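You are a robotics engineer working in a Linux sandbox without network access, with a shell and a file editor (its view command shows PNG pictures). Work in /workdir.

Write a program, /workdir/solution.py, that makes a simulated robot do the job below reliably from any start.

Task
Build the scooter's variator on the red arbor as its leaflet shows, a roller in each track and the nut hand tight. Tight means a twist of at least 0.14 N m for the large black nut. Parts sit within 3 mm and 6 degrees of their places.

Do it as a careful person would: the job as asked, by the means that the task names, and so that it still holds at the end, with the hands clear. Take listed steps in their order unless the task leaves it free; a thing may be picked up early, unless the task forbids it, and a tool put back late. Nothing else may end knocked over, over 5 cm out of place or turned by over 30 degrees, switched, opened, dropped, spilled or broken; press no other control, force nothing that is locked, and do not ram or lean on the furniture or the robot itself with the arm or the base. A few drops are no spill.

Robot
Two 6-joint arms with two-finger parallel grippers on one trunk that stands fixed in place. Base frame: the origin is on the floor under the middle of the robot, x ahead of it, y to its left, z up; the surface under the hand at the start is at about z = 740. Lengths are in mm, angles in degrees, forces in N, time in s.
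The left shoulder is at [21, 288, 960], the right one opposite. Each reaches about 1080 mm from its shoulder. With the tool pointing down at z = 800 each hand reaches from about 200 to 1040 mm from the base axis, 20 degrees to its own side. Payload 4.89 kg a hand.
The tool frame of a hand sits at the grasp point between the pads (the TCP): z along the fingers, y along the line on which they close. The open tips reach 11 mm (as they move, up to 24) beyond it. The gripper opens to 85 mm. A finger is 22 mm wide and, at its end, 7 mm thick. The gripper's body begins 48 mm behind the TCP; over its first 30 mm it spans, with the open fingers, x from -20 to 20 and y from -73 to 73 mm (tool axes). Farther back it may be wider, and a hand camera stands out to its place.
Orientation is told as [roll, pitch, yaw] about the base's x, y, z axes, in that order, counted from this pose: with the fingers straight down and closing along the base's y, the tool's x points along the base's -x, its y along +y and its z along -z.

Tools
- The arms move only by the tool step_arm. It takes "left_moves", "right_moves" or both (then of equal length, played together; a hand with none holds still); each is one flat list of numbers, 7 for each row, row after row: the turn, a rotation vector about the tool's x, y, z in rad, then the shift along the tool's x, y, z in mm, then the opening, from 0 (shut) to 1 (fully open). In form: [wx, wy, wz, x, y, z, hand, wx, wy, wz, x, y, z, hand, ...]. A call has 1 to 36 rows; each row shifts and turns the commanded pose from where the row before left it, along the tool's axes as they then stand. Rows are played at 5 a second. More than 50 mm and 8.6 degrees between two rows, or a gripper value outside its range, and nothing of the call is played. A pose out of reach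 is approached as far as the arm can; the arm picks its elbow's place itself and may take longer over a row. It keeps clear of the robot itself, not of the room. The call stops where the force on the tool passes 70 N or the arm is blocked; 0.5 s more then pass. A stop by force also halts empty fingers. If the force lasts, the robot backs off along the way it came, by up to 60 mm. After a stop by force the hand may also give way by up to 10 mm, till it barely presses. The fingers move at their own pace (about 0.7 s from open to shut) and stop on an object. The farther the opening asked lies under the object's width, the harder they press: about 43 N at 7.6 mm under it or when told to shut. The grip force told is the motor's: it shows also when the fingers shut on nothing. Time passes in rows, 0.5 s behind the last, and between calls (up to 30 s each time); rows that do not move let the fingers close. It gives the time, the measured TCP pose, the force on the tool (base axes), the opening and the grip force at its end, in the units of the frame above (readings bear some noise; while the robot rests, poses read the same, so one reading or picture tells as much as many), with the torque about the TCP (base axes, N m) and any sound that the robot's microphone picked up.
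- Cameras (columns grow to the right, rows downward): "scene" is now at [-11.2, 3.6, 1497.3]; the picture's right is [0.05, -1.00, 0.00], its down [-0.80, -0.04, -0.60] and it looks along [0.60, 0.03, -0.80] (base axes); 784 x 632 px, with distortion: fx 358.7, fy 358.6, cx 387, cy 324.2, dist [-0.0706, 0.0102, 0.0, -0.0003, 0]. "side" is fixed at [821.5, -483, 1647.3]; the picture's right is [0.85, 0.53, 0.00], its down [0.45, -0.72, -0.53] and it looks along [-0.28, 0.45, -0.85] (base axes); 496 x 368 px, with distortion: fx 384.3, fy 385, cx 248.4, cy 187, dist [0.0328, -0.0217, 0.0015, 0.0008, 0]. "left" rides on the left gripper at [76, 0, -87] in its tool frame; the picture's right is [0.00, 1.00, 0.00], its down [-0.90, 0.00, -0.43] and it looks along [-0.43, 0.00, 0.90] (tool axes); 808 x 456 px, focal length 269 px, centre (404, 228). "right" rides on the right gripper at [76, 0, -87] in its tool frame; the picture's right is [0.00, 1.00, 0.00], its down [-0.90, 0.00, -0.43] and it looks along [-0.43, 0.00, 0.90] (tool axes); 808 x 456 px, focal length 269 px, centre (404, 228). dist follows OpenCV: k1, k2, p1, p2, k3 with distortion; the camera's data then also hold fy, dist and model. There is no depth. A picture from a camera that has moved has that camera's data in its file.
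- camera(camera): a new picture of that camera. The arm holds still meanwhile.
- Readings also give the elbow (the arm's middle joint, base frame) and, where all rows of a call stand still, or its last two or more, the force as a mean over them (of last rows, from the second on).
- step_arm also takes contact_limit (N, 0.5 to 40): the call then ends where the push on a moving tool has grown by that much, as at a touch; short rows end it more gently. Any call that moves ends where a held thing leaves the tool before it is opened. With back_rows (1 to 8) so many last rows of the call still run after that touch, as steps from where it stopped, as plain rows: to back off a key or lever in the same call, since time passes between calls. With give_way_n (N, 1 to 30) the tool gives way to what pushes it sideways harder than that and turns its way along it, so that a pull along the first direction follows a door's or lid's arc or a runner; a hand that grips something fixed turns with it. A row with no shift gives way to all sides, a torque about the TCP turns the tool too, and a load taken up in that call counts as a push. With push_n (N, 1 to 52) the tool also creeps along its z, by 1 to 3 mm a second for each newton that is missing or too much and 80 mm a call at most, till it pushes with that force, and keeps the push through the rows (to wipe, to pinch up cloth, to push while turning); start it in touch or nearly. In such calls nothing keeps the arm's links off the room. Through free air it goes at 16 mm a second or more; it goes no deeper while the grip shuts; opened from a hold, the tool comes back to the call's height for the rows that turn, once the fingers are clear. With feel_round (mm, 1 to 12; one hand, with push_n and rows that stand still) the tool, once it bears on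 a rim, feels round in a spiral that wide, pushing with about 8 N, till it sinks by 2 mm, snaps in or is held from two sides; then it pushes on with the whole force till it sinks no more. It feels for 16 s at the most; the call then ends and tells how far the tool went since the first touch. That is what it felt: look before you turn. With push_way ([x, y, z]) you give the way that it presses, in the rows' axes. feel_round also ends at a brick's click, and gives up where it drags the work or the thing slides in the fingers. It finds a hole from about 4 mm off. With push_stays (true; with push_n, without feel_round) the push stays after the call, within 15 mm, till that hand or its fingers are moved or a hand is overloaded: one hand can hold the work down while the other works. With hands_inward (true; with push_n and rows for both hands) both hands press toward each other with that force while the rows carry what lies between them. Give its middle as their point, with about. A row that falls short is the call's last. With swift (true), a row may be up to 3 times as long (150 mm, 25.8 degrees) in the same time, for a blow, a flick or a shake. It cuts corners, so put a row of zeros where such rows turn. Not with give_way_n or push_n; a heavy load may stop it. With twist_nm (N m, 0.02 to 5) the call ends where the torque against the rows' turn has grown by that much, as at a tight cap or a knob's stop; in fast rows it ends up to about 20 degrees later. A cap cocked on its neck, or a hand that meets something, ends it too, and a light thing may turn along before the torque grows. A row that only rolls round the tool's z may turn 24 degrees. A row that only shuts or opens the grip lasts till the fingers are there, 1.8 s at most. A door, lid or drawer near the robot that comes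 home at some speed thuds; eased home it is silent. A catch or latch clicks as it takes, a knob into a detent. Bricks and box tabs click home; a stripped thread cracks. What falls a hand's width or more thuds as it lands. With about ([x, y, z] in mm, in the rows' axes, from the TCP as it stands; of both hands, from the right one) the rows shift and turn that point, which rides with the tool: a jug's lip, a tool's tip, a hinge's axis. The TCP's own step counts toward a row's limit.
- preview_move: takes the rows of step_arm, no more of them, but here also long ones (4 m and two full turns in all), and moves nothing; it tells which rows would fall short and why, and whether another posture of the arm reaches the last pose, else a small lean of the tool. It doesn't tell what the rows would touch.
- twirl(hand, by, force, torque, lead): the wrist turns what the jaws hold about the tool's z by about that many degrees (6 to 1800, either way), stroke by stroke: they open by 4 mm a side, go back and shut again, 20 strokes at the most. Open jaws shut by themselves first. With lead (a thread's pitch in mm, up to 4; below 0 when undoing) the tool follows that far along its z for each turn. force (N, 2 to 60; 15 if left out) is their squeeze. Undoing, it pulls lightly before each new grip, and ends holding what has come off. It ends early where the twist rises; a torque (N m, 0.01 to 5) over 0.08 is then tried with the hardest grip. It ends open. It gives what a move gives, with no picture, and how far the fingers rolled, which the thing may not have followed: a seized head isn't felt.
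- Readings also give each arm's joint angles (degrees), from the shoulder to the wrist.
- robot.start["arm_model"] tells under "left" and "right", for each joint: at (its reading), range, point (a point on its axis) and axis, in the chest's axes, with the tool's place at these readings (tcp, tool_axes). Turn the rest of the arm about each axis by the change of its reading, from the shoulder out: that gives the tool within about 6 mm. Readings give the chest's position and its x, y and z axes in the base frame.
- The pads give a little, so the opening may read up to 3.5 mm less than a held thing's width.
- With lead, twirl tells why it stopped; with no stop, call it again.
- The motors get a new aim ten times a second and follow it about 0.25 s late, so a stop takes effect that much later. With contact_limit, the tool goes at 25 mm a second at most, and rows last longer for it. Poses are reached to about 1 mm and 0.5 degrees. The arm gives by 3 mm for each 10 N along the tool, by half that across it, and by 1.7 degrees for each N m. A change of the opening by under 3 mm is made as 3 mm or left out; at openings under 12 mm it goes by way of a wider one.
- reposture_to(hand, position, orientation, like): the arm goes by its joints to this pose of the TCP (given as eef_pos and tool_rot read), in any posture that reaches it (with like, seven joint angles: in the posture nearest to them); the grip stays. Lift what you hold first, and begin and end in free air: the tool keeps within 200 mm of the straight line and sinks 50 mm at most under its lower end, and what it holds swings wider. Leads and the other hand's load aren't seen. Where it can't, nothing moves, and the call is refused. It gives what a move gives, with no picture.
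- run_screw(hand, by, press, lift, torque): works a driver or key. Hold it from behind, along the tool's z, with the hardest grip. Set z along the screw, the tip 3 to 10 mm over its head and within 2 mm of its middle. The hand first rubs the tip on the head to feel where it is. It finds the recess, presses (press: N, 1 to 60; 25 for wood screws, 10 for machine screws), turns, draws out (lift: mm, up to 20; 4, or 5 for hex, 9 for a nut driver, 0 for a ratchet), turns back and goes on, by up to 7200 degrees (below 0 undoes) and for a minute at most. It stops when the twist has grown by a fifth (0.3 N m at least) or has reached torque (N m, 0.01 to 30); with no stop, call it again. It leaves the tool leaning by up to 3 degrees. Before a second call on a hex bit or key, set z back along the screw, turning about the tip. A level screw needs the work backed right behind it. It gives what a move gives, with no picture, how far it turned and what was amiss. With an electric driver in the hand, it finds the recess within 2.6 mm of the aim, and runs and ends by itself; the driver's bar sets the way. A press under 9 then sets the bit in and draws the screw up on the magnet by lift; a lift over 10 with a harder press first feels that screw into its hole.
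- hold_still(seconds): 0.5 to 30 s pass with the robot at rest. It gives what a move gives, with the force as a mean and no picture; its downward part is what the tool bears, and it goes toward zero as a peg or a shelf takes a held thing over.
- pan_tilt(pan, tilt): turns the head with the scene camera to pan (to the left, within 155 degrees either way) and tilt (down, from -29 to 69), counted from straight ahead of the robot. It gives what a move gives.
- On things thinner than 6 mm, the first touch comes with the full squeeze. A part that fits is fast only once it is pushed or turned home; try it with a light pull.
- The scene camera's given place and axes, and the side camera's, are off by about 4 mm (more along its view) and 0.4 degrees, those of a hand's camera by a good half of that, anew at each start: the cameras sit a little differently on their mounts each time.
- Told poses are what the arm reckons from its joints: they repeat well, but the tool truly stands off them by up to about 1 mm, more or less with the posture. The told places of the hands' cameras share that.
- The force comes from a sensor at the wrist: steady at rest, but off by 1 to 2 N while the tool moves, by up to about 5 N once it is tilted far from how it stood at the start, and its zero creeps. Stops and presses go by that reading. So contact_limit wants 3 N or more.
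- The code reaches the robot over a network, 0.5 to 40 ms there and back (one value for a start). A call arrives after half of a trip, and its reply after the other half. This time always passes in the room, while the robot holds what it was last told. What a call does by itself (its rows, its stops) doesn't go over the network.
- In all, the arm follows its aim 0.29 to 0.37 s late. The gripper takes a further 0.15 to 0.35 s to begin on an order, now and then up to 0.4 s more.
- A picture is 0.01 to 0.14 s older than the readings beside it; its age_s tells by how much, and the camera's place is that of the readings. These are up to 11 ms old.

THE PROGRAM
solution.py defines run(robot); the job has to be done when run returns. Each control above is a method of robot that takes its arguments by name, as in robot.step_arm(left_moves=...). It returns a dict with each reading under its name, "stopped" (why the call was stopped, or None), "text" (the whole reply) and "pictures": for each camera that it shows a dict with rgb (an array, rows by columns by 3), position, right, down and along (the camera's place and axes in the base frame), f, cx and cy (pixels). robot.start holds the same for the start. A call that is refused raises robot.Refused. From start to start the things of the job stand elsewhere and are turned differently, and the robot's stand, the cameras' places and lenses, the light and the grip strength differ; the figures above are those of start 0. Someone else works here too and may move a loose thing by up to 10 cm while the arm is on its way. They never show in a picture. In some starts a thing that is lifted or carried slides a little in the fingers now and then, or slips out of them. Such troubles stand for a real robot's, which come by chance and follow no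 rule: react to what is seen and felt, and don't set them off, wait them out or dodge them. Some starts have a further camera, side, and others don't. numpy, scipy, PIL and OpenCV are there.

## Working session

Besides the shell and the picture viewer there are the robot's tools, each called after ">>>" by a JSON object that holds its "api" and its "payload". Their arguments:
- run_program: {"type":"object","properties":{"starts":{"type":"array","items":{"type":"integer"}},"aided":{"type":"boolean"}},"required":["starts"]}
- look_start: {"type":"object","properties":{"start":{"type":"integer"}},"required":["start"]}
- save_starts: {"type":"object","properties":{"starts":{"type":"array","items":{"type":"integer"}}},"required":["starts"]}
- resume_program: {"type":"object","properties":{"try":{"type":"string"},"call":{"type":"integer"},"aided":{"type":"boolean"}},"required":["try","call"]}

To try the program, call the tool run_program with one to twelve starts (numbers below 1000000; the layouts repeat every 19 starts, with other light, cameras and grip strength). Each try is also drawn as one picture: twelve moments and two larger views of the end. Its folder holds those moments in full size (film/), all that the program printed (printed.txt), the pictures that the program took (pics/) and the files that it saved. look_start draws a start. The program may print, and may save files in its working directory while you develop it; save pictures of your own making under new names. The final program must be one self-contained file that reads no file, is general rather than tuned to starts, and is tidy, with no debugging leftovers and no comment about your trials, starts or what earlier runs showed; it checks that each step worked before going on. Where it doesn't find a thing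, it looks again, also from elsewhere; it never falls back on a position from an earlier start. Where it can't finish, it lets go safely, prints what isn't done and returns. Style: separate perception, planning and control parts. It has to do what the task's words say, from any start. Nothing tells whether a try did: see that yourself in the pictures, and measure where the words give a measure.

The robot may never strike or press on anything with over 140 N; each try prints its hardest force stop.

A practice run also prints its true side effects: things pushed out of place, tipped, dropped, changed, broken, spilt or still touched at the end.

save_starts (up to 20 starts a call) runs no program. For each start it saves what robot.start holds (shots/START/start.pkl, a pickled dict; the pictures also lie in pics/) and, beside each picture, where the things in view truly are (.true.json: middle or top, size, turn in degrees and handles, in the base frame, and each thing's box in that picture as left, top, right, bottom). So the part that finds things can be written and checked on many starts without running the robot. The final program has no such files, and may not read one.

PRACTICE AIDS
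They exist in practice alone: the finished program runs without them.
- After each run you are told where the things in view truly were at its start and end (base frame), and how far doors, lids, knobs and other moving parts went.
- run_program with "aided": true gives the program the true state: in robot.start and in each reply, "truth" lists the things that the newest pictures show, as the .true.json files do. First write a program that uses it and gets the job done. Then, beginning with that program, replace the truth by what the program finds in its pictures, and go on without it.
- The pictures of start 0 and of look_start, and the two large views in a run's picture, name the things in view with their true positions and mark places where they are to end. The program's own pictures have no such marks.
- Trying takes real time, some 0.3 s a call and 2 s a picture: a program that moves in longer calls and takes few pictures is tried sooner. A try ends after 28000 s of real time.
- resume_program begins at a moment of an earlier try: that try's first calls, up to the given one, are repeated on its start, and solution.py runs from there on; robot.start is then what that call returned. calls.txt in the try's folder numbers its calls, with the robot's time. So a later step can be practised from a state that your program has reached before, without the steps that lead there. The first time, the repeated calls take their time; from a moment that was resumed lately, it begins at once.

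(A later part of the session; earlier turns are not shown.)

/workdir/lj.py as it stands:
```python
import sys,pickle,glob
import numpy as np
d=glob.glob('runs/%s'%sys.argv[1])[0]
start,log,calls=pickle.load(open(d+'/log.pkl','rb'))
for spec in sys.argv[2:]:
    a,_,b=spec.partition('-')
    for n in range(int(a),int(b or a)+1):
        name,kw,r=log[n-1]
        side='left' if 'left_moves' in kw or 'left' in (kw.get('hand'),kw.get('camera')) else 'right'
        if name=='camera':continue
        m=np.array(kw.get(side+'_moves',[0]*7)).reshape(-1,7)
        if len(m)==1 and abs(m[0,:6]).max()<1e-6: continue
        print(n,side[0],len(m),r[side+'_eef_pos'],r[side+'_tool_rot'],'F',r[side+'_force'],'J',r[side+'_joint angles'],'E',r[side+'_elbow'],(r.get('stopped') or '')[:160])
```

```bash
cd /workdir && cat src/e_plan.py
```

```text
# =============================================================================
# Planning: the leaflet, and how each part is held and put in
# =============================================================================

def spiral(*radii):
    return [(*(r * heading(a))[:2], 0) for r in radii for a in (0, 180, 90, 270, 45, 225, 135, 315)]


ANY_YAW = tuple(range(0, 360, 10))
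BY_SIXTHS = tuple(range(0, 360, 60))
SIDEWAYS = [(0, y * s, 0) for y in (1.2, 2.4) for s in (1, -1)]
ROUND_RIB = [(x, y, 0) for x, y in ((-1, 0), (1, 0), (0, 1), (0, -1), (-1, 1.3), (-1, -1.3), (1, 1), (1, -1))]
ROUND_POST = spiral(1.2, 2.4)
NOTCH_SEARCH = [(0, 0, a) for a in (4, -4, 8, -8, 13, -13)] + ROUND_POST


@dataclass(frozen=True)
class Step:
    """One picture of the leaflet."""
    count: int            # how many of the part go on
    foot: float           # the height of its seat over the table
    tips: float           # how far over its foot the finger tips hold it
    width: float          # its width there
    yaws: tuple           # the hand's yaws against the part's that give this hold
    enough: float         # how far short of its depth it may be let go
    nudges: list          # where to try when it catches: along the seat's x and y, and in yaw
    drop: float = 0.0     # how far over its seat it is let go
    squeeze: float = 8.0
    leeway: float = 1.0   # how much higher the tips may hold it
    flats: float = np.inf  # if it has eight facets there, its width across them


LEAFLET = {
    FACE: Step(1, 36.0, 28.0, 29.5, ANY_YAW, 12, ROUND_POST, squeeze=10, flats=28.6),
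    SHIM: Step(1, 70.0, -2.5, 29.8, ANY_YAW, 12, ROUND_POST, drop=3, squeeze=5.5, leeway=4.5, flats=28.6),
    SLEEVE: Step(1, 72.0, 12.0, 22.6, ANY_YAW, 12, ROUND_POST, leeway=4, flats=22.2),
    CUP: Step(1, 71.4, 22.0, 35.6, BY_SIXTHS, 8, ROUND_POST),
    ROLLER: Step(6, 82.0, 9.5, 14.0, (0, 180), 1.6, SIDEWAYS, drop=3),
    PLATE: Step(1, 101.2, 4.5, 26.3, ANY_YAW, 2.5, NOTCH_SEARCH, flats=24.8),
    SLIDE: Step(3, 96.2, 9.5, 19.0, (0, 180), 2.5, ROUND_RIB),
    GEAR: Step(1, 112.6, 2.5, 55.5, ANY_YAW, 6, ROUND_POST),
    WASHER: Step(1, 122.6, -2.0, 26.2, ANY_YAW, 8, ROUND_POST, drop=3, squeeze=5.5, leeway=4.5, flats=25.0),
    NUT: Step(1, 125.7, 3.0, 19.0, BY_SIXTHS, 4, spiral(1.0, 2.0), drop=8.6, leeway=2),
}
LARGE = (FACE, CUP, PLATE, GEAR)
RINGS = (SHIM, WASHER)
TUMBLING = (SLEEVE, ROLLER, SLIDE, NUT)
THREAD_PITCH, HAND_TIGHT = 1.75, 0.28


class Stack:
    """The arbor, as each hand has measured it, and the parts that are on it."""

    def __init__(self, arbors):
        self.arbors = arbors
        self.parts = {shape: [] for shape in LEAFLET}

    @property
    def arbor(self):
        return self.arbors["left"]

    @property
    def things(self):
        return [self.arbor, *(thing for things in self.parts.values() for thing in things)]

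    def has(self, thing):
        """Whether a thing takes up the room of one of its kind that is in its seat."""
        return any(np.linalg.norm(thing.place - other.place) < 14 for other in self.parts[thing.shape])

    def seats(self, shape, side):
        """All places of a kind of part, taken or not."""
        base, rest = self.arbors[side].point(0, 0, 0), shape.rests[0]
        z = base[2] + LEAFLET[shape].foot + rest.height
        if shape in (ROLLER, SLIDE):
            carrier, radius, angles = (CUP, 30.5, TRACKS) if shape is ROLLER else (PLATE, 43.1, RIBS)
            carrier = self.parts[carrier][0]
            return [Thing(shape, np.array([*(carrier.place + radius * heading(carrier.yaw + a))[:2], z]),
                          turn("z", carrier.yaw + a) @ rest.axes) for a in angles]
        yaw = self.parts[CUP][0].yaw if shape is PLATE else self.arbor.yaw + 180
        return [Thing(shape, np.array([*base[:2], z]), turn("z", yaw))]

    def free_seats(self, shape, side):
        return [seat for seat in self.seats(shape, side)
                if all(apart(seat.place, thing.place) > 10 for thing in self.parts[shape])]


# =============================================================================
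# Planning: reach and clearance
# =============================================================================

class Arm:
    """Where an arm's wrist lies for poses of its tool, and how well it reaches them."""

    def __init__(self, start, side):
        model, chest = start["arm_model"][side], np.array(start["chest axes"])
        points = np.array([*model["point"], model["tcp"]]) @ chest + start["chest position"]
        axes = np.array(model["axis"]) @ chest
        wrist = points[6] + axes[6] * ((points[5] - points[6]) @ axes[6])
        self.side, self.outward = side, 1 if side == "left" else -1
        self.pivot = points[0]
        self.span = sum(np.linalg.norm(np.cross(points[b] - points[a], axes[1])) for a, b in ((1, 3), (3, 4)))
        self.offset = (wrist - self.pivot) @ axes[1]
        self.link = abs((wrist - points[4]) @ axes[5])
        self.hand = np.linalg.norm(wrist - points[7])
        self.unreached = []

    def posture(self, poses):
        """For each pose: the three joints of the wrist, the arm's bearing and the hand's twist against it."""
        axes = tool_axes(poses)
        wrist = poses[:, :3] - self.hand * axes[..., 2]
        away = (wrist - self.pivot)[:, :2]
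        facing = bearing(away) - np.degrees(np.arcsin(np.clip(self.offset / np.linalg.norm(away, axis=1), -1, 1)))
        across = heading(facing + 90)
        ahead = unit(np.cross(axes[..., 2], across))
        twist = np.degrees(np.arctan2(-(axes[..., 0] * np.cross(ahead, axes[..., 2])).sum(axis=1),
                                      -(axes[..., 0] * ahead).sum(axis=1)))
        bend = wrist - self.link * ahead
        return np.stack([wrist, bend, bend - self.offset * across], axis=1), facing, twist

    def unwound(self, poses):
        """The poses, each with that count of its yaw which the wrist can turn to."""
        poses = np.array(poses, float)
        _, facing, twist = self.posture(poses)
        poses[:, 3] = facing + twist + wrap(poses[:, 3] - facing - twist)
        return poses

    def reaches(self, poses):
        stretch = np.linalg.norm(self.posture(poses)[0][:, 2] - self.pivot, axis=1)
        return (stretch > 160) & (stretch < self.span - 12)

    def strain(self, poses):
        """A cost for each pose, endless if it is out of reach or too far on the other arm's side."""
        joints, _, twist = self.posture(poses)
        crossing = np.maximum(-self.outward * poses[:, 1],
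                              -self.outward * joints[:, 0, 1] + np.maximum(330 - joints[:, 0, 0], 0))
        within = (np.abs(twist) < 164) & self.reaches(poses) & (crossing < 270)
        failures = sum((np.abs(poses - pose) < [40, 40, 100, 25, 25, 25]).all(axis=1) for pose in self.unreached)
        return np.where(within, (twist / 130) ** 2 + np.maximum(crossing, 0) / 150 + 8 * failures, np.inf)


@lru_cache
def hand_points(*widths):
    """Points on the finger pads, and on the rest of the hand with its camera, in the tool frame."""
    def filled(box, step):
        return box_corners(*(np.linspace(a, b, int(abs(b - a) / step) + 2) for a, b in box))

    boxes = [gripper_boxes(width) for width in widths]
    pads = [filled(box, 7) for b in boxes for box in (b[0], b[3])]
    rest = [filled(box, 16) for b in boxes for box in (b[1], b[2], b[4], b[5])]
    rest += [filled(((22, 97), (-15, 15), (-115, -83)), 16), filled(((-22, 22), (-45, 45), (-100, -48)), 22)]
    rest += [circle(38, z, 14)[:, :3] for z in (-100, -135, -170, -205)]
    return np.vstack(pads), np.vstack(rest)


class Terrain:
    """Height maps of the table: one of the known things, and one with all else that may stand there."""

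    def __init__(self, things, clutter):
        self.known = np.max([np.full(MAP_SIZE, TABLE, np.float32), *(thing.relief for thing in things)], axis=0)
        self.all = np.maximum(self.known, clutter).astype(np.float32)
        self.unsure = widened(clutter.astype(np.float32), 110) > TABLE + 70
        self.maps = {}

    def lack(self, poses, points, margin, wary, floor=TABLE):
        """How far each pose must rise for its points (in the tool or the base frame) to keep a margin to the sides."""
        if (margin, wary) not in self.maps:
            self.maps[margin, wary] = widened(self.all if wary else self.known, margin)
        if points.ndim == 2:
            points = poses[:, None, :3] + points @ np.swapaxes(tool_axes(poses), 1, 2)
        return (np.maximum(self.maps[margin, wary][cells(points)], floor) - points[..., 2]).max(axis=1)

    def wrist_lack(self, arm, poses, wary):
        return self.lack(poses, arm.posture(poses)[0] - 62 * UP, 56, wary)

    def headroom_lack(self, arm, poses, width, load=None, floor=TABLE):
        """How far each pose must rise to pass well clear of everything, with its load."""
        points = np.vstack([*hand_points(round(width)), *([load.shape.hull @ load.axes.T + load.place] if load else [])])
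        lack = np.maximum(self.lack(poses, points, 12, True, floor) + 14, self.wrist_lack(arm, poses, True))
        return np.minimum(lack, TABLE + 300 - poses[:, 2])

    def crowding(self, arm, poses, opening, width):
        """A cost for gripping at each pose, endless if the hand would touch a known thing."""
        pads, rest = hand_points(round(opening), round(width))
        touches = ((self.lack(poses, pads, 2, False) > 0) | (self.lack(poses, rest, 4, False) > -2)
                   | (self.wrist_lack(arm, poses, False) > 0))
        cost = (1.5 * (self.lack(poses, pads, 4, False) > 0) + 0.7 * (self.lack(poses, pads, 8, False) > 0)
                + 1.0 * (self.lack(poses, rest, 12, False) > 0))
        for lack in (self.lack(poses, pads, 4, True), self.lack(poses, rest, 8, True), self.wrist_lack(arm, poses, True)):
            cost = cost + np.maximum(lack, 0) / 12
        return np.where(touches, np.inf, cost)

    def levels(self, place, within):
        """The heights on which something near a place may rest."""
        heights = np.sort(self.known[np.linalg.norm(MAP - place[:2], axis=-1) < within])
        groups = np.split(heights, np.flatnonzero(np.diff(heights) > 1.8) + 1)
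        return [float(np.median(g)) for g in groups if len(g) > 0.15 * len(heights)]

    def in_sight(self, eyes, point, from_distance):
        """Whether each eye sees a point, leaving aside what is close to that point."""
        rays = unit(eyes - point)
        samples = point + rays[:, None] * np.arange(from_distance, 130, 3.0)[:, None]
        return (self.known[cells(samples)] < samples[..., 2]).all(axis=1)


def straight(start, goal, step):
    """The poses of a straight move, one for each row."""
    way = goal - start
    count = int(max(1, np.ceil(np.linalg.norm(way[:3]) / step), np.ceil(np.abs(way[3:]).sum() / 8)))
    return [start + way * (k + 1) / count for k in range(count)]


def hop(arm, terrain, start, goal, width, load):
    """A way that passes over whatever lies between or may have been put there, slow near tall unknown things.

    A load is carried no higher than that takes.
    """
    fine = np.array([start, *straight(start, goal, 8)])
    if load:
        fine[1:-1, 2] = min(start[2], goal[2])
    step = 18 if terrain.unsure[cells(fine[fine[:, 2] < TABLE + 220])].any() else 30 if load else 42
    floor = TABLE + (apart(start, goal) > 30) * (31 if load else 45)
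    needed = fine[:, 2] + np.maximum(terrain.headroom_lack(arm, fine, width, load, floor), 0)
    along = np.linspace(0, max(apart(start, goal), 1), len(fine))
    fine[:, 2] = (needed - (1.5 if load else 0.8) * np.maximum(np.abs(along[:, None] - along) - step, 0)).max(axis=1)
    way = [start]
    for k, pose in enumerate(fine):
        if k in (0, len(fine) - 1) or len(straight(way[-1], fine[k + 1], step)) > 1:
            way += straight(way[-1], pose, step)
    return way[1:] + straight(way[-1], goal, step)


def route(arm, terrain, start, goal, width, load):
    """The way to a goal: over what lies between or, if that is tall, round it on the robot's side."""
    def effort(way):
        poses = np.array([start, *way])
        return np.linalg.norm(np.diff(poses[:, :3], axis=0), axis=1).sum() + 500 * (~arm.reaches(poses)).sum()

    ways = [hop(arm, terrain, start, goal, width, load)]
    if max(pose[2] for pose in ways[0]) > max(start[2], goal[2], TABLE + 170) + 10 or effort(ways[0]) > 1000:
        for x in (780, 700, 620):
            corners = np.array([make_pose([min(p[0], x), p[1], max(p[2], TABLE + 100)], *p[3:]) for p in (start, goal)])
            corners[:, 2] += np.maximum(terrain.headroom_lack(arm, corners, width, load), 0)
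            ways.append([pose for a, b in zip([start, *corners], [*corners, goal])
                         for pose in hop(arm, terrain, a, b, width, load)])
    return min(ways, key=effort)


def viewpoints(arm, terrain, point, now, count=2):
    """Poses from which the hand camera sees a point closely, from different sides, and their mean cost."""
    poses = arm.unwound([make_pose(point + 58 * turn("ZY", yaw, pitch) @ UP, yaw, pitch)
                         for pitch in (0, 25) for yaw in range(0, 360, 15)])
    rise = np.maximum(terrain.headroom_lack(arm, poses, 85), 0)
    poses[:, 2] += rise
    eyes = poses[:, :3] + tool_axes(poses) @ [76, 0, -87]
    cost = rise / 25 + poses[:, 4] / 5 + 0.5 * arm.strain(poses) + 6 * ~terrain.in_sight(eyes, point, 14)
    chosen, total = [], 0.0
    for _ in range(count):
        best = np.argmin(cost + np.abs(poses[:, 3] - (chosen[-1] if chosen else now)[3]) / 300)
        total += min(cost[best], 30)
        if np.isfinite(cost[best]):
            chosen.append(poses[best])
            cost = cost + 8 * (np.abs(wrap(poses[:, 3] - poses[best, 3])) < 88)
    return chosen, total / count


# =============================================================================
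# Planning: grasps
# =============================================================================

@dataclass
class Grasp:
    """A way to take a thing."""
    thing: Thing
    side: str
    pose: np.ndarray
    width: float
    opening: float
    cost: float
    flip: float = 0.0     # the turn that it gets if it is only put elsewhere
    press: float = 0.0    # how much deeper the hand then aims, to keep its tips on what a thin ring lies on


def poses_for(arm, hold, seat, period):
    """The poses that bring a held thing to a seat, turned by any multiple of a period (0: anyhow)."""
    turns = Rotation.from_euler("z", np.arange(0, 360, max(period, 10))[:, None], degrees=True).as_matrix()
    axes = turns @ seat.axes @ hold.axes.T
    angles = Rotation.from_matrix(axes @ TOOL_DOWN).as_euler("ZYX", degrees=True)
    return arm.unwound(np.hstack([seat.place - axes @ hold.place, angles]))


def seat_pose(arm, hold, seats):
    """The easiest pose that brings a held part to one of the seats, and that seat; or None."""
    period = 0 if hold.shape in (GEAR, NUT) else hold.shape.rests[0].period
    options = [(cost, pose, seat) for seat in seats for poses in [poses_for(arm, hold, seat, period)]
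               for cost, pose in zip(arm.strain(poses), poses) if np.isfinite(cost)]
    return min(options, key=lambda o: o[0])[1:] if options else None


def mounting_grasps(thing, arms, terrain):
    """The grasps with which a part can go straight on the arbor, best first."""
    step, grasps = LEAFLET[thing.shape], []
    if thing.lean > (7 if thing.shape in TUMBLING else 35):
        return grasps
    frame, thin = thing.axes @ thing.shape.rests[0].axes.T, step.tips < 0
    tcp = thing.place + frame[:, 2] * (step.tips - thing.shape.rests[0].height + tip_reach(step.width))
    angles = Rotation.from_matrix([frame @ turn("z", yaw) for yaw in step.yaws]).as_euler("ZYX", degrees=True)
    for arm, (slack, cost) in product(arms, ((10 if thing.shape is CUP or thin else 14, 0), (8, 1.2))):
        poses = arm.unwound([make_pose(tcp, *a) for a in angles])
        pads = hand_points(round(step.width + slack), round(step.width))[0]
        rise = np.clip(terrain.lack(poses, pads, 2, False) + 0.3, 0, step.leeway)
        poses[:, 2] += rise
        costs = cost + rise / 2 + arm.strain(poses) + terrain.crowding(arm, poses, step.width + slack, step.width)
        grasps += [Grasp(thing, arm.side, pose, step.width, step.width + slack, c, press=thin * r)
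                   for pose, c, r in zip(poses, costs, rise) if np.isfinite(c)]
    return sorted(grasps, key=lambda g: g.cost)


def off_flats(width, flats):
    """The angle by which fingers stand off two of a part's eight facets, from the width that they measure."""
    return 22.5 - float(np.degrees(np.arccos(min(max(width / flats, 1) * np.cos(np.radians(22.5)), 1))))


def flipped(thing, yaw, flip):
    return thing.moved(np.array([0, 0, 0, 0, flip, 0]), turn("z", yaw))


def moving_grasps(thing, arms, terrain):
    """The grasps with which a small part can be put elsewhere, and on the way set upright; best first."""
    grasps, thin = [], LEAFLET[thing.shape].tips < 0
    period = 90 if thing.shape is SLIDE or abs(thing.axes[2, 2]) < 0.9 else 60 if thing.shape is NUT else 15
    for angle in range(0, 360, 15):
        yaw, square = thing.yaw + angle, angle % period == 0
        width = float(np.ptp(thing.edges @ heading(yaw + 90)))
        skew = abs(np.sin(2 * np.arccos(np.clip(thing.axes[:, 2] @ heading(yaw + 90), -1, 1)))) + (not square)
        holds = [(pitch, 0, aside, abs(pitch) / 25 + abs(aside) / 2 + 12 * (thing.lean > 45))
                 for pitch, aside in product((0, -20, 20, -35, 35, 50), (0, -2, 2, -5, 5, -8, 8))]
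        holds += [(pitch, flip, 0, 0 if flipped(thing, yaw, flip).lean < 30 else 6) for pitch, flip in ((-35, 90), (55, -90))
                  if square and flipped(thing, yaw, flip).lean < thing.lean - 45]
        deepest = [moving_pose(thing, width, yaw, *hold[:3]) for hold in holds]
        for arm, (slack, more) in product(arms, ((14, 0), (8, 1.2))):
            poses = arm.unwound(deepest)
            pads = hand_points(round(width + slack), round(width))[0]
            poses[:, 2] += np.maximum(terrain.lack(poses, pads, 2, False) + (0.3 if thin else 1), 0)
            bite = tip_reach(width) - np.array([thing.seen_from(pose).place[2] for pose in poses])
            under_middle = thing.place[2] - poses[:, 2] - (pads @ tool_axes(poses)[:, 2].T).min(axis=0)
            shallow = np.maximum(0.8 - under_middle, 0)
            costs = (more + 6 * skew + (3 - bite) / 2 + 4 * (shallow > 0) + 2 * shallow + arm.strain(poses)
                     + terrain.crowding(arm, poses, width + slack, width))
            costs[(bite < -4) | (shallow > 4)] = np.inf
            grasps += [Grasp(thing, arm.side, pose, width, width + slack, cost + hold[3], hold[1], 2.5 * (thin or short > 0))
                       for pose, cost, hold, short in zip(poses, costs, holds, shallow) if np.isfinite(cost)]
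    return sorted(grasps, key=lambda g: g.cost)


def moving_pose(thing, width, yaw, pitch, flip, aside):
    """The pose for a deep hold with which the thing, once flipped, still reaches lower than the fingers."""
    pose = make_pose(thing.place, yaw, pitch)
    pose = shifted(pose, tool_axes(pose) @ [aside, 0, 3 - tip_reach(width)])
    if not flip:
        return pose
    new_up = -np.sign(flip) * heading(yaw)
    pads = pose[:3] + hand_points(round(width))[0] @ tool_axes(pose).T
    return shifted(pose, new_up * max((thing.edges @ new_up).min() - (pads @ new_up).min(), 0))


def table_pose(arm, terrain, places, hold, attitude, width):
    """The easiest pose that sets a held thing on the table at one of the places, in a given attitude.

    A thing that is left lying gets its top toward the robot, from where it can be set upright.
    """
    options = []
    for rank, place in enumerate(places):
        seat = replace(attitude, place=np.array([*place, TABLE + attitude.place[2] - attitude.foot]))
        poses = poses_for(arm, hold, seat, 0)
        costs = 0.3 * rank + arm.strain(poses) + terrain.crowding(arm, poses + [0, 0, 4, 0, 0, 0], width + 14, width)
        costs += 2 * (hold.shape in ONE_WAY_UP) * (tool_axes(poses) @ hold.axes[:, 2])[:, 0]
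        options += [(cost, pose) for cost, pose in zip(costs, poses) if np.isfinite(cost)]
    return min(options, key=lambda o: o[0])[1] if options else None


def free_places(survey, things, clutter, near):
    """Other places on the bare table with room for a slanted hand round them, away from the arbor; the best first."""
    room = depth_within(survey.bare & ~footprint(things))
    wrist_room = np.minimum(depth_within(clutter < TABLE + 100), MAP[..., 0] - 180)
    arbor = next(thing for thing in things if thing.shape is ARBOR)
    from_arbor, way = (np.linalg.norm(MAP - place[:2], axis=-1) for place in (arbor.place, near))
    fair = (room > 35) & (wrist_room > 130) & (from_arbor > 150) & (way > 50) & (np.abs(MAP) < [850, 480]).all(axis=-1)
    merit = fair * (200 + np.minimum(room, 75) + np.minimum(wrist_room, 250) / 4 - way / 8)
    places = []
    while len(places) < 8 and merit.max() > 0:
        places.append(MAP[np.unravel_index(merit.argmax(), MAP_SIZE)])
        merit[np.linalg.norm(MAP - places[-1], axis=-1) < 70] = 0
    return places


# =============================================================================
# Planning: pushing a ring that is too thin to be pinched off a bare top
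# =============================================================================

STRADDLE, RUN_UP = 38.0, 45.0


def way_lengths(place, region):
    """For each cell of the map, about how long the way to it from a place is within a region; endless if there is none."""
    reached, lengths = np.zeros(MAP_SIZE, np.uint8), np.zeros(MAP_SIZE, np.int16)
    reached[cells(place)] = 1
    for _ in range(600):
        lengths += 1 - reached
        reached = widened(reached, CELL) & region
    return np.where(reached, CELL * lengths, np.inf)


class Top:
    """The top of the board or of the table, and the ways along which a ring can be pushed on it."""

    def __init__(self, region, edges, terrain):
        self.edges, self.terrain, self.level = edges, terrain, edges[0, 2]
        self.room = np.minimum(depth_within(terrain.all < self.level + 1), depth_within(terrain.all < TABLE + 150) - 70)
        self.depth = depth_within(region)

    def free(self, ring):
        """Where the ring's middle may come to be; near its present place, the margins are as small as they are there."""
        here, close = cells(ring.place), np.linalg.norm(MAP - ring.place[:2], axis=-1) < 40
        return ((self.room > np.where(close, min(self.room[here] - 2, 19), 19))
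                & (self.depth > np.where(close, min(self.depth[here] - 2, 9), 9)))

    def best_edge(self, ring, arms):
        """The point of an edge to which the ring is pushed most easily, and the outward direction there; or None."""
        points, outward = self.edges[:, :3], np.cross(self.edges[:, 3:], UP)
        run_ups = points - np.linspace(0, RUN_UP + 12, 8)[:, None, None] * outward
        poses = np.array([make_pose(point + 12 * way + 30 * UP, bearing(way)) for point, way in zip(points, outward)])
        costs = np.min([arm.strain(p) + self.terrain.crowding(arm, p, STRADDLE, 28)
                        for arm in arms for p in (poses, poses + [0, 0, 0, 180, 0, 0])], axis=0)
        costs += way_lengths(ring.place, self.free(ring))[cells(points - RUN_UP * outward)] / 100
        costs[(self.depth[cells(run_ups[-1])] < 28) | (self.room[cells(run_ups)].min(axis=0) < 26)] = np.inf
        return (points[costs.argmin()], outward[costs.argmin()]) if np.isfinite(costs.min()) else None

    def stroke(self, arms, place, by, yaw):
        """The arm, and its first pose, whose open fingers keep clearest on a straight way close over the top; or None."""
        start, options = make_pose([*place[:2], self.level + 3 + tip_reach(STRADDLE)], yaw), []
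        for arm, half_turn in product(arms, (0, 180)):
            poses = arm.unwound(np.array([start, *straight(start, shifted(start, by), 10)]) + [0, 0, 0, half_turn, 0, 0])
            costs = arm.strain(poses) + self.terrain.crowding(arm, poses, STRADDLE, STRADDLE)
            options.append((costs.max(), arm.side, poses[0]))
        cost, side, pose = min(options, key=lambda o: o[0])
        return (side, pose) if np.isfinite(cost) else None

    def push(self, ring, arms, to, facing):
        """The arm, first pose and shift with which a finger, facing in a direction, pushes the ring to a place; or None."""
        by = (to - ring.place + heading(facing) * (STRADDLE - LEAFLET[ring.shape].flats) / 2) * [1, 1, 0]
        found = self.stroke(arms, ring.place, by, facing + 90)
        return found and (*found, by)

    def push_toward(self, ring, arms, goal):
        """The straight push that brings the ring farthest on its way to a goal, and where it ends; or None."""
        free, facings = self.free(ring), np.arange(0, 360, 2.0)
        rays = ring.place + heading(facings)[:, None] * np.arange(6, 160, 1.5)[:, None]
        costs = way_lengths(goal, free)[cells(rays)] + 3 * np.maximum(33 - self.room[cells(rays)], 0)
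        costs[~np.logical_and.accumulate(free[cells(rays)], axis=1)] = np.inf
        for k in np.argsort(costs.min(axis=1))[:np.isfinite(costs[:, 0]).sum()]:
            to = rays[k, costs[k].argmin()]
            if push := self.push(ring, arms, to, facings[k]):
                return push, to
        return None
```

```bash
cd /workdir && cat src/f_hand.py
```

```text
# =============================================================================
# Control: one hand
# =============================================================================

TOUCHED, SLIPPED = "as much as was asked", "left the tool"
TWIST_REACHED, CAME_OFF = "torque asked for", "come off"


class Setback(Exception):
    """Something did not go as planned; a fresh look and another try may mend it."""


class Fall(Setback):
    """A part has fallen out of the fingers."""


class GiveUp(Exception):
    """The job cannot be finished."""


class Hand:
    """Moves one hand, keeps track of its commanded pose and of what it holds."""

    def __init__(self, robot, side):
        self.robot, self.side, self.reply = robot, side, robot.start
        self.arm = Arm(robot.start, side)
        self.aim = np.zeros(6)
        self.aim = self.pose
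        self.opening = self.width
        self.mount, self.wood_hue = np.zeros(6), 0.0
        self.hold, self.held_width, self.first_view = None, 0.0, None

    @property
    def width(self):
        return self.reply[self.side + "_grip_width"]

    @property
    def pose(self):
        roll, pitch, yaw = self.reply[self.side + "_tool_rot"]
        return make_pose(self.reply[self.side + "_eef_pos"], self.aim[3] + wrap(yaw - self.aim[3]), pitch, roll)

    @property
    def held(self):
        return self.hold.carried_to(self.pose)

    @property
    def grips(self):
        """Whether the fingers press on something as wide as what they are to hold."""
        return self.reply[self.side + "_grip_force"] > 4 and abs(self.width - self.held_width) < 3.5

    def play(self, way, **options):
        """Sends the poses of a way as rows; gives the reason if the call was stopped."""
        rows = []
        for a, b in zip([self.aim, *way], way):
            axes = tool_axes(a)
            rows += [*Rotation.from_matrix(axes.T @ tool_axes(b)).as_rotvec(), *((b - a)[:3] @ axes),
                     min(self.opening / 85, 1.0)]
        self.reply = self.robot.step_arm(**{self.side + "_moves": [float(v) for v in rows]}, **options)
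        stop = self.reply["stopped"] or ""
        self.aim = way[-1]
        if TOUCHED in stop and apart(self.aim, self.pose) < 3:
            self.aim = at_height(self.aim, self.pose[2])
        elif stop:
            self.aim = self.arm.unwound([self.pose])[0]
        return stop

    def settle_aim(self):
        """Takes over where the tool has come to be, as far as that is beyond its usual play."""
        miss, play = self.pose - self.aim, np.array([0.9, 0.9, 0.9, 0.45, 0.45, 0.45])
        self.aim = self.aim + miss - np.clip(miss, -play, play)

    def follow(self, way, **options):
        """Goes along a way in free air, or up to a touch if one is asked for; makes sure of its load."""
        trail = [self.aim]
        for first in range(0, len(way), 36):
            trail += way[first:first + 36]
            stop = self.play(way[first:first + 36], **options)
            strayed = np.abs(self.pose - self.aim).max() > 8
            if not options:
                self.settle_aim()
            if SLIPPED in stop or (self.hold and not self.grips):
                self.play([self.aim] * 3)
                if self.hold and self.grips:
                    raise Setback("a part has slid in the fingers")
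                self.hold = None
                raise Fall("a part has slipped out of the fingers")
            if TOUCHED in stop:
                return
            if stop or strayed:
                self.arm.unreached.append(way[-1])
                self.back_off(trail)
                raise Setback(f"the {self.side} arm did not get there")

    def back_off(self, trail):
        """Feels its way a few rows back."""
        reached = int(np.argmin(np.linalg.norm(np.array(trail) - self.aim, axis=1)))
        back = [self.aim, *trail[max(reached - 5, 0):max(reached, 1)][::-1]]
        self.play([pose for a, b in zip(back, back[1:]) for pose in straight(a, b, 20)][:36], contact_limit=20)
        self.aim = self.arm.unwound([self.pose])[0]

    def move(self, goal, step=30):
        self.follow(straight(self.aim, goal, step))

    def rise(self, by):
        self.move(shifted(self.aim, by * UP), 15)

    def line_up(self, goal):
        """Moves to a pose and takes out what the finger tips then stand off to the side."""
        self.move(goal)
        for _ in range(2):
            miss = (self.pose[:3] - goal[:3] + 22 * (tool_axes(self.pose) - tool_axes(goal))[:, 2]) * [1, 1, 0]
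            if np.abs(miss).max() < 0.55:
                return
            self.aim = shifted(goal, miss)
            self.move(goal)

    def feel_down(self, z, step=3.0, limit=4.5):
        """Sinks to a height or till it touches, making sure of an early touch; tells by how much it fell short."""
        for push, left in ((limit, 0.0), (limit + 2.5, 6.0)):
            if self.aim[2] > z + left:
                self.follow(straight(self.aim, at_height(self.aim, z), step), contact_limit=push)
        return self.pose[2] - z

    def set_fingers(self, opening):
        self.opening = max(opening, 0.0)
        self.play([self.aim] * 3)

    def pinch(self, width, squeeze, press):
        """Closes the fingers on a thing of a known width, aiming deeper by press; tells whether they hold it."""
        self.held_width = width
        if press:
            self.play([shifted(self.aim, -press * UP)])
        self.set_fingers(width - squeeze)
        held = self.grips
        self.held_width = self.width
        return held

    def let_go(self, slack):
        self.hold = None
        self.set_fingers(self.held_width + slack)

    def look(self):
        self.play([self.aim])
        picture = self.robot.camera(camera=self.side)["pictures"][self.side]
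        return View(picture, self.pose, self.width, self.mount, self.wood_hue)

    def twirl(self, by, **options):
        """Turns what lies between the fingers; gives the reason if it stopped early."""
        self.hold = None
        self.reply = self.robot.twirl(hand=self.side, by=by, **options)
        self.aim, self.opening = self.arm.unwound([self.pose])[0], self.width
        return self.reply["stopped"] or ""
```

```bash
cd /workdir && sed -n 1,420p src/g_job.py
```

```text
# =============================================================================
# Control: the job
# =============================================================================

SURVEY_HEIGHT = TABLE + 300
SURVEY_ROWS = {"left": (150, 380), "right": (-100, -320)}
ARBOR_ROOM, WORK_RADIUS = 125, 560


class Job:
    """Finds the parts and puts them on the arbor, checking each step."""

    def __init__(self, robot):
        self.hands = {side: Hand(robot, side) for side in SIDES}
        self.hand = self.hands["right"]
        self.survey = self.stack = self.board = None
        self.clutter = np.zeros(MAP_SIZE, np.float32)
        self.foreign = np.zeros(MAP_SIZE, bool)  # where bulky things stand that are not of this job
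        self.surveys = 0
        self.loose = []            # the parts that lie about
        self.dead_ends = []        # spots that have proved to be no part
        self.mistaken = []         # the last places at which a large part was not found on a close look
        self.blocked = []          # grasps that met something or did not hold
        self.last_place = None     # where a missing part was last
        self.unchecked = False     # whether the stack may have changed since it was last looked at
        self.tight = False

    # ---- what is known

    @property
    def things(self):
        return [*self.stack.things, self.board, *self.loose]

    def terrain(self, without=None):
        return Terrain([thing for thing in self.things if thing and thing is not without], self.clutter)

    @property
    def arms(self):
        return [hand.arm for hand in self.hands.values()]

    def missing(self, shapes=LEAFLET):
        return [shape for shape in shapes
                if sum(thing.shape is shape for thing in self.loose + self.stack.things) < LEAFLET[shape].count]

    # ---- getting about

    def travel(self, goal, opening=None):
        hand = self.hand
        width = max(hand.width, opening or 0)
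        way = route(hand.arm, self.terrain(), hand.aim, goal, width, hand.hold)
        if opening is not None and hand.aim[2] < way[0][2] - 1:
            hand.follow(way[:1])
            way = way[1:]
        hand.opening = hand.opening if opening is None else opening
        hand.follow(way)

    def park(self):
        hand = self.hand
        rest = make_pose([430, 520 * hand.arm.outward, TABLE + 360])
        if apart(hand.aim, rest) > 5:
            if self.stack:
                self.travel(rest)
            else:
                hand.move(at_height(hand.aim, max(hand.aim[2], SURVEY_HEIGHT)))
                hand.move(rest, 42)

    def use(self, side):
        """Makes a hand the working one, with the other out of its way."""
        if side != self.hand.side:
            self.park()
            self.hand = self.hands[side]
        return self.hand

    def look_round(self, point, count=2):
        """Close pictures of a point from several sides, by the working hand unless the other sees it better."""
        terrain, views = self.terrain(), []
        plans = {side: viewpoints(hand.arm, terrain, point, hand.aim, count) for side, hand in self.hands.items()}
        hand = self.use(min(SIDES, key=lambda side: plans[side][1] + 0.6 * (side != self.hand.side)))
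        for pose in plans[hand.side][0]:
            self.travel(pose, opening=85)
            views.append(hand.look())
        return views

    # ---- finding things

    def survey_table(self):
        """Pictures of the whole table from high above, each time from somewhat other places."""
        dx, dy, yaw = [(0, 0, 0), (-70, 60, 20), (-35, -70, -20), (-100, 0, 0)][self.surveys % 4]
        views = []
        for side in sorted(SIDES, key=lambda s: s != self.hand.side):
            hand, own = self.use(side), []
            for k, y in enumerate(SURVEY_ROWS[side][::-1]):
                for x in (480, 660, 840)[::1 - 2 * k]:
                    pose = make_pose([x + dx, y + dy, SURVEY_HEIGHT], yaw)
                    if self.stack and not own:
                        self.travel(pose, opening=85)
                    hand.opening = 85
                    hand.move(pose, 42)
                    own.append(hand.look())
            if not self.stack:
                hand.mount = mount_from_pads(own[:3])
                for view in own:
                    view.remount(hand.mount)
            views.append((hand, own))
        self.survey = Survey([view for _, own in views for view in own])
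        self.surveys += 1
        for hand, own in views:
            hand.wood_hue = float(np.median([view.wood_hue for view in own]))

    def find_fixtures(self):
        """Finds the arbor and the roller board, and measures the arbor and the camera of each hand."""
        for _ in range(4):
            self.survey_table()
            arbor = self.survey.arbor()
            self.board = self.survey.board()
            if arbor and self.board:
                break
        else:
            raise GiveUp("the arbor or the roller board was not found")
        self.stack = Stack({side: arbor for side in SIDES})
        self.last_place = arbor.place
        self.add_large_parts()
        for side in sorted(SIDES, key=lambda s: s != self.hand.side):
            hand, views = self.use(side), []
            for yaw in (-110, 0, 110):
                self.travel(hand.arm.unwound([make_pose(arbor.point(0, 0, ARBOR.height + 26), yaw)])[0], opening=85)
                views.append(hand.look())
            rough = located(ARBOR, views, arbor.place, TABLE, 8)
            hand.mount, self.stack.arbors[side] = mount_and_arbor(views, hand.mount, rough)
        if apart(*(arbor.place for arbor in self.stack.arbors.values())) > 3:
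            raise GiveUp("the two hands do not agree on where the arbor is")

    def credible(self, thing):
        """Whether a fit of a large part is good enough for the place where it lies."""
        doubtful = self.foreign[cells(thing.place)] or any(apart(thing.place, place) < 8 for place in self.mistaken)
        return thing.support > (0.55 if doubtful else 0.25) and apart(thing.place, self.stack.arbor.place) < WORK_RADIUS

    def add_large_parts(self):
        fits = self.survey.large_parts(self.missing(LARGE), self.things)
        for shape in self.missing(LARGE):
            if self.surveys > 1:
                fits.append(self.survey.fallen_part(shape, self.things, self.last_place))
            found = best_of([t for t in fits if t.shape is shape and self.credible(t)], 0)
            self.loose += [found] if found else []
        self.clutter = self.survey.clutter(self.things)
        if not self.foreign.any() and not self.missing(LARGE):
            self.foreign = depth_within(self.clutter < TABLE + 60) < 25

    def examine(self, place, shapes, without=None):
        """Looks closely at a place for one of the shapes."""
        terrain = self.terrain(without)
        levels = terrain.levels(place, 9)
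        views = self.look_round(np.array([place[0], place[1], max(levels) + 8]))
        covers = [thing for thing in self.things
                  if thing is not without and thing.shape is not BOARD and apart(thing.place, place) < 130]
        if not views:
            return None
        wanted = shapes if without else self.missing(shapes)
        return (recognised(shapes, views, place, levels, covers, former=without)
                or recognised([s for s in wanted if s in RINGS], views, place, terrain.levels(place, 30), covers, 34)
                or propped(wanted, views, place, levels, covers))

    def add_small_parts(self, patience=8):
        """Looks at the survey's spots, the most promising first, till no small part is missing."""
        pegs = [self.board.point(*peg) for peg in PEGS]
        spots = [s for s in self.survey.small_spots(self.things) if apart(s.place, self.stack.arbor.place) < WORK_RADIUS]
        if self.missing(RINGS):
            spots = [spot for spot in spots if all(apart(spot.place, peg) > 20 for peg in pegs)]
            spots += [Spot(peg[:2], np.array(HUES[WASHER]), 4.0) for peg in pegs]
        while patience and (wanted := self.missing(HUES)):
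            spot = max((s for s in spots if any(s.hue_gap(shape) < 0.7 for shape in wanted)),
                       key=lambda s: self.promise(s, wanted), default=None)
            if spot is None:
                break
            spots.remove(spot)
            self.dead_ends.append(spot.place)
            on_peg = any(apart(spot.place, peg) < 1 for peg in pegs)
            thing = self.examine(spot.place, RINGS if on_peg else [s for s in HUES if spot.hue_gap(s) < 0.7])
            if thing and thing.shape in wanted and all(apart(thing.place, t.place) > 10 for t in self.loose):
                self.dead_ends.pop()
                self.loose.append(thing)
                spots = [s for s in spots if apart(s.place, thing.place) > 14]
            else:
                patience -= 1
        if not self.missing(HUES):
            self.dead_ends += [s.place for s in spots if not self.failures_at(s.place)]
        self.clutter = self.survey.clutter(self.things)

    def promise(self, spot, wanted):
        return (spot.merit - 2.5 * min(spot.hue_gap(shape) for shape in wanted)
                - apart(spot.place, self.last_place) / 500 - apart(spot.place, self.hand.aim) / 1000
                - 1.5 * self.failures_at(spot.place))

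    def failures_at(self, place):
        return sum(apart(place, other) < 12 for other in self.dead_ends)

    def search(self):
        self.survey_table()
        self.add_large_parts()
        self.add_small_parts()

    def take_stock(self):
        """Finds all the parts before any is covered by the stack."""
        if self.surveys == 1:
            self.add_small_parts(patience=4)
            if self.missing():
                self.search()

    def inspected(self, thing):
        """Measures a loose part anew."""
        found = self.examine(thing.place, [thing.shape], without=thing)
        self.loose.remove(thing)
        if found is None or self.stack.has(found):
            if thing.shape in LARGE:
                self.mistaken = [*self.mistaken[-1:], thing.place]
            else:
                self.last_place = thing.place
            raise Setback(f"the {thing.shape.name} is not where it was")
        self.loose.append(found.plain())
        return self.loose[-1]

    # ---- taking and putting down

    def untried(self, grasps):
        """The grasps unlike any that has failed, those of the working hand being preferred."""
        def fresh(g):
            return all(apart(g.pose, b.pose) > 6 or np.abs(wrap(g.pose[3:] - b.pose[3:])).max() > 16
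                       or abs(g.width - b.width) > 2 for b in self.blocked)
        return sorted(filter(fresh, grasps), key=lambda g: g.cost + 0.7 * (g.side != self.hand.side))

    def take_hold(self, grasp):
        """Closes the fingers; if they meet the corners of a faceted part, it takes that by its flats instead."""
        hand, step = self.hand, LEAFLET[grasp.thing.shape]
        held = hand.pinch(grasp.width, step.squeeze, grasp.press)
        if held and abs(grasp.thing.seen_from(hand.pose).axes[2, 2]) > 0.98:
            first, angle = hand.aim, off_flats(hand.width, step.flats)
            poses = np.array([rolled(grasp.pose, by) for by in (-angle, angle)])
            costs = hand.arm.strain(poses) + self.terrain(grasp.thing).crowding(hand.arm, poses, grasp.opening, grasp.width)
            for cost, by in sorted(zip(costs, (-angle, angle))):
                if hand.width > step.flats + 0.7 and np.isfinite(cost):
                    hand.set_fingers(grasp.opening)
                    hand.move(rolled(first, by))
                    held = hand.pinch(grasp.width, step.squeeze, 0)
        return held

    def pick(self, grasp):
        hand, thing = self.use(grasp.side), grasp.thing
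        self.travel(shifted(grasp.pose, 42 * UP), opening=grasp.opening)
        covers = [t for t in self.things if t is not thing and t.shape is not BOARD and apart(t.place, thing.place) < 130]
        now = refined(thing, [hand.look()], [0.7, 0.7, 0.1, 0.1, 0.1, 1], covers=covers, reaches=(2, 1.5))
        if now.support < 0.3:
            self.blocked.append(grasp)
            raise Setback(f"the {thing.shape.name} is not to be seen under the hand")
        goal = shifted(grasp.pose, now.place - thing.place)
        hand.line_up(at_height(goal, hand.aim[2]))
        if hand.feel_down(goal[2]) > 2.5 or not self.take_hold(grasp):
            hand.set_fingers(grasp.opening)
            hand.rise(40)
            self.blocked.append(grasp)
            raise Setback(f"the fingers did not get hold of the {thing.shape.name}")
        view = hand.first_view = hand.look()
        twist = 0 if thing.shape is PLATE else view.pose[3] - goal[3]
        hand.hold = in_fingers(replace(now, axes=thing.axes), view, twist).seen_from(view.pose)
        self.loose.remove(thing)
        self.last_place = thing.place
        hand.rise(thing.shape.height if thing.foot > TABLE + 30 else 20)

    def check_hold(self):
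        """Looks at the carried part; tells how far it has slid and swung in the fingers."""
        hand = self.hand
        view, before = hand.look(), hand.hold
        hand.hold = still_in_fingers(hand.held, view, hand.first_view).seen_from(view.pose)
        return float(np.linalg.norm(hand.hold.place - before.place)), slant(hand.hold.axes[:, 2] @ before.axes)

    def put_down(self, flip=0.0):
        """Sets the held part on a free place of the table."""
        hand = self.hand
        attitude = flipped(hand.held, hand.pose[3], flip)
        places = free_places(self.survey, self.things, self.clutter, hand.aim)
        for way_up in (attitude.settled(), attitude):
            goal = table_pose(hand.arm, self.terrain(), places, hand.hold, way_up, hand.held_width)
            if goal is not None:
                break
        else:
            raise GiveUp(f"there is no room to put the {hand.hold.shape.name} down")
        self.last_place = goal
        self.travel(shifted(goal, 22 * UP))
        hand.feel_down(goal[2] - 3, step=2.0, limit=3.5)
        self.loose.append(hand.held)
        hand.let_go(14)
        hand.rise(35)
        return self.loose[-1]

    def move_aside(self, thing):
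        """Brings a small part, just measured, to a free place and, if it can, upright."""
        grasps = self.untried(moving_grasps(thing, self.arms, self.terrain(thing)))
        if not grasps:
            self.blocked.clear()
            raise Setback(f"there is no way to take the {thing.shape.name}")
        self.pick(grasps[0])
        return self.put_down(grasps[0].flip)

    def slide(self, ring, push, to):
        """Pushes a ring along with one finger, whose tip rides on the top, and measures it anew."""
        side, start, by = push
        hand = self.use(side)
        self.travel(shifted(start, 15 * UP), opening=STRADDLE)
        hand.set_fingers(STRADDLE)
        hand.line_up(shifted(start, 6 * UP))
        hand.feel_down(start[2] - 6, step=1.5, limit=3)
        pressed = shifted(hand.aim, -UP)
        hand.follow([pressed, *straight(pressed, shifted(pressed, by), 7)], contact_limit=15)
        hand.move(shifted(hand.aim, -3 * unit(by)))
        hand.rise(25)
        self.loose.remove(ring)
        self.loose.append(replace(ring, place=np.array([*to[:2], ring.place[2]])))
        return self.inspected(self.loose[-1])

    def feel_for_edge(self, side, over, outward):
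        """From a pose about over an edge, finds the one at which the open fingers only just go down past it."""
        hand, on_top, past = self.use(side), -16.0, 16.0
        self.travel(shifted(over, 15 * UP), opening=STRADDLE)
        hand.set_fingers(STRADDLE)
        while past - on_top > 0.6:
            middle = (on_top + past) / 2
            hand.line_up(shifted(over, middle * outward + 2 * UP))
            on_top, past = (middle, past) if hand.feel_down(over[2] - 8, step=1.5, limit=3) > 2.5 else (on_top, middle)
            hand.move(at_height(hand.aim, over[2] + 2))
        if max(past, -on_top) == 16:
            self.search()
            raise Setback("an edge is not where it seemed to be")
        return shifted(over, (past + 0.6) * outward - 6 * UP)

    def take_over_edge(self, ring):
        """Pushes a thin ring half way over an edge of what it lies on, and picks it up by its overhanging sides."""
        def needed(plan):
            if plan is None:
                raise Setback(f"there is no way to push the {ring.shape.name} to an edge")
            return plan

        on_board = ring.foot > TABLE + 5
        edges = carried(BOARD_EDGES, self.board.axes, self.board.point(0, 0, 0)) if on_board else self.survey.table_edges()
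        top = Top(enclosed(edges) if on_board else self.survey.table, edges, self.terrain(ring))
        edge, outward = needed(top.best_edge(ring, self.arms))
        for _ in range(12):
            if apart(ring.place, edge - RUN_UP * outward) > 7:
                ring = self.slide(ring, *needed(top.push_toward(ring, self.arms, edge - RUN_UP * outward)))
        side, over = needed(top.stroke(self.arms, edge + 12 * outward, np.zeros(3), bearing(outward)))
        pose = self.feel_for_edge(side, over, outward)
        to = pose[:3] - 14.3 * outward
        ring = self.slide(ring, needed(top.push(ring, [self.hand.arm], to, bearing(outward))), to)
        aside = np.cross(outward, UP) * (np.cross(outward, UP) @ (ring.place - to))
        self.pick(Grasp(ring, side, shifted(pose, aside), LEAFLET[ring.shape].flats, STRADDLE, 0))

    def small_parts_near(self, place, within, without=None):
        near = [t for t in self.loose if t.shape not in LARGE and t is not without and apart(t.place, place) < within]
        return sorted(near, key=lambda t: apart(t.place, place))

    def clear_arbor(self):
        """Takes away the small parts that the pulley face would cover or put out of reach."""
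        while near := [t for t in self.small_parts_near(self.stack.arbor.place, ARBOR_ROOM)
                       if t.shape in (SLIDE, SLEEVE, NUT) or apart(t.place, self.stack.arbor.place) < 90]:
            self.move_aside(self.inspected(near[-1]))

    def take(self, shape):
        """Picks up a part so that it can go on the arbor, first making room or setting it upright."""
        for _ in range(3):
            if any(thing.shape is shape for thing in self.loose):
                break
            self.search()
        else:
            raise GiveUp(f"no {shape.name} was found")
        thing = min((t for t in self.loose if t.shape is shape), key=lambda t: apart(t.place, self.stack.arbor.place))
        for _ in range(6):
            thing = self.inspected(thing)
            on_top = self.small_parts_near(thing.place, shape.radius) if shape in LARGE else []
            grasps = self.untried(mounting_grasps(thing, self.arms, self.terrain(thing)))
            grasp = next((g for g in grasps if seat_pose(self.hands[g.side].arm, thing.seen_from(g.pose),
                                                         self.stack.free_seats(shape, g.side))), None)
            if on_top:
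                self.move_aside(self.inspected(on_top[0]))
            elif shape is SHIM and thing.lean < 8 and thing.foot < TABLE + 14:
                return self.take_over_edge(thing)
            elif grasp and (grasp.cost < 6 or shape not in TUMBLING):
                return self.pick(grasp)
            elif shape in (FACE, CUP, PLATE):
                self.blocked.clear()
                raise Setback(f"there is no way to take the {shape.name}")
            else:
                thing = self.move_aside(thing)
        raise Setback(f"the {shape.name} could not be set ready")

    # ---- building

    def over_seat(self):
        """The held part's seat, the pose at which it is let go, and the one from which it is lowered."""
        hand = self.hand
        shape, tip = hand.hold.shape, self.stack.arbors[hand.side].point(0, 0, ARBOR.height)
        found = seat_pose(hand.arm, hand.hold, self.stack.free_seats(shape, hand.side))
        if found is None:
            raise Setback(f"the {shape.name} cannot be brought to its seat as it is held")
        goal, seat = found
        above = 24 if shape in (ROLLER, SLIDE) else tip[2] + 8 - seat.foot
        return seat, at_height(goal, max(goal[2] + LEAFLET[shape].drop, tip[2] - 46)), shifted(goal, above * UP)

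    def lower_in(self, seat, goal):
        """Feels the held part down to its depth, trying round about wherever it catches."""
        hand, step = self.hand, LEAFLET[seat.shape]
        centre, least, nudges = goal, np.inf, []
        pace = 2.0 if seat.shape in (ROLLER, SLIDE, PLATE, NUT) else 3.5
        go_aside = hand.line_up if seat.shape in (ROLLER, SLIDE) else hand.move
        while (short := hand.feel_down(goal[2], pace)) > step.enough:
            if short < least - 4:
                centre, least, nudges = hand.aim, short, list(step.nudges)
            if not nudges:
                raise Setback(f"the {seat.shape.name} does not go in")
            x, y, yaw = nudges.pop(0)
            hand.move(at_height(hand.aim, centre[2] + 4))
```

```bash
cd /workdir && cat pv.py | head -40; python3 pv.py 035_start128:138; python3 lj.py 035_start128 134-145 | cut -c1-200
```

```text
# pv.py RUN:n[:x,y,z] ...  crops of the pictures at (or before) call n
from rl import *
ims=[];Rs={}
W=int(os.environ.get('W',300))
for a in sys.argv[1:]:
    r,n,*p=a.split(':');n=int(n);R=Rs.setdefault(r,Run(r))
    while R.log[n-1][0]!='camera': n-=1
    side=R.log[n-1][1]['camera'];pic=dict(R.log[n-1][2]['pictures'][side]);pic['rgb']=R.rgb(n,side)
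    q=R.log[n-2][2];pose=make_pose(q[side+'_eef_pos'],*q[side+'_tool_rot'][::-1])
    v=View(pic,pose,q[side+'_grip_width'])
    c=eval(p[0]) if p else (404,228)
    ims.append(draw(v,[],c,W,W,max(1,round(450/W)) if W<=225 else 1.5,'%s #%d y%d'%(r[-4:],n,pose[3])))
write(ims,int(os.environ.get('N',3)))
134 r 13 [430.7, -519.5, 1098.5] [0.1, -0.1, 0.0] F [0.2, 0.1, 0.5] J [-35.5, -18.1, 0.0, 111.5, 93.4, 89.9, -35.5] E [-43.1, -337.9, 1364.0] 
135 l 36 [907.3, 385.6, 863.3] [0.1, 21.1, 89.7] F [-1.3, 0.8, 0.6] J [-12.7, 57.5, 0.0, 45.9, 98.3, 69.5, 76.1] E [411.1, 492.1, 1188.9] 
136 l 7 [990.1, 362.5, 816.2] [-0.6, 25.7, 104.7] F [-4.4, 1.1, 7.4] J [-11.3, 72.3, 0.0, 26.4, 101.0, 64.4, 94.1] E [458.2, 492.0, 1089.0] 
139 l 1 [989.8, 362.8, 816.6] [-0.5, 25.5, 104.8] F [-3.7, 0.6, 5.1] J [-11.3, 72.2, 0.0, 26.5, 100.9, 64.6, 94.2] E [458.0, 492.2, 1090.0] 
140 l 36 [779.6, 343.2, 885.1] [0.2, 25.4, -38.3] F [-0.1, -0.6, 1.2] J [0.5, 50.3, 0.0, 53.3, 83.2, 105.4, -35.0] E [386.9, 410.0, 1231.0] 
141 l 36 [912.2, 327.3, 951.6] [-0.5, 24.8, -150.2] F [0.5, 0.1, 0.4] J [0.8, 45.3, 0.0, 63.1, 129.9, 102.8, -151.7] E [362.0, 409.0, 1259.0] 
142 l 12 [972.2, 319.4, 897.9] [7.3, 28.4, -149.5] F [-10.9, 0.9, 9.2] J [-0.2, 54.7, 0.0, 57.0, 140.0, 97.4, -153.3] E [406.9, 414.0, 1204.8] stopped in row 12 (left hand): the force on the tool pass
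143 l 6 [971.7, 316.4, 897.8] [7.7, 28.6, -149.9] F [-8.2, -2.9, 6.2] J [-0.1, 54.4, 0.0, 57.7, 140.8, 97.0, -153.7] E [405.2, 413.0, 1207.9] stopped in row 1 (left hand): the force on the tool change
144 l 1 [973.9, 318.9, 911.5] [7.0, 28.3, -149.7] F [-0.7, 0.8, -0.3] J [-0.1, 54.0, 0.0, 56.0, 138.2, 97.6, -153.4] E [404.0, 413.2, 1210.0] 
145 l 36 [766.9, 67.5, 930.3] [3.3, 14.0, -119.0] F [0.5, 0.1, 0.1] J [20.8, 43.0, 0.0, 64.2, 112.6, 103.4, -99.2] E [328.0, 310.0, 1271.0] 
```

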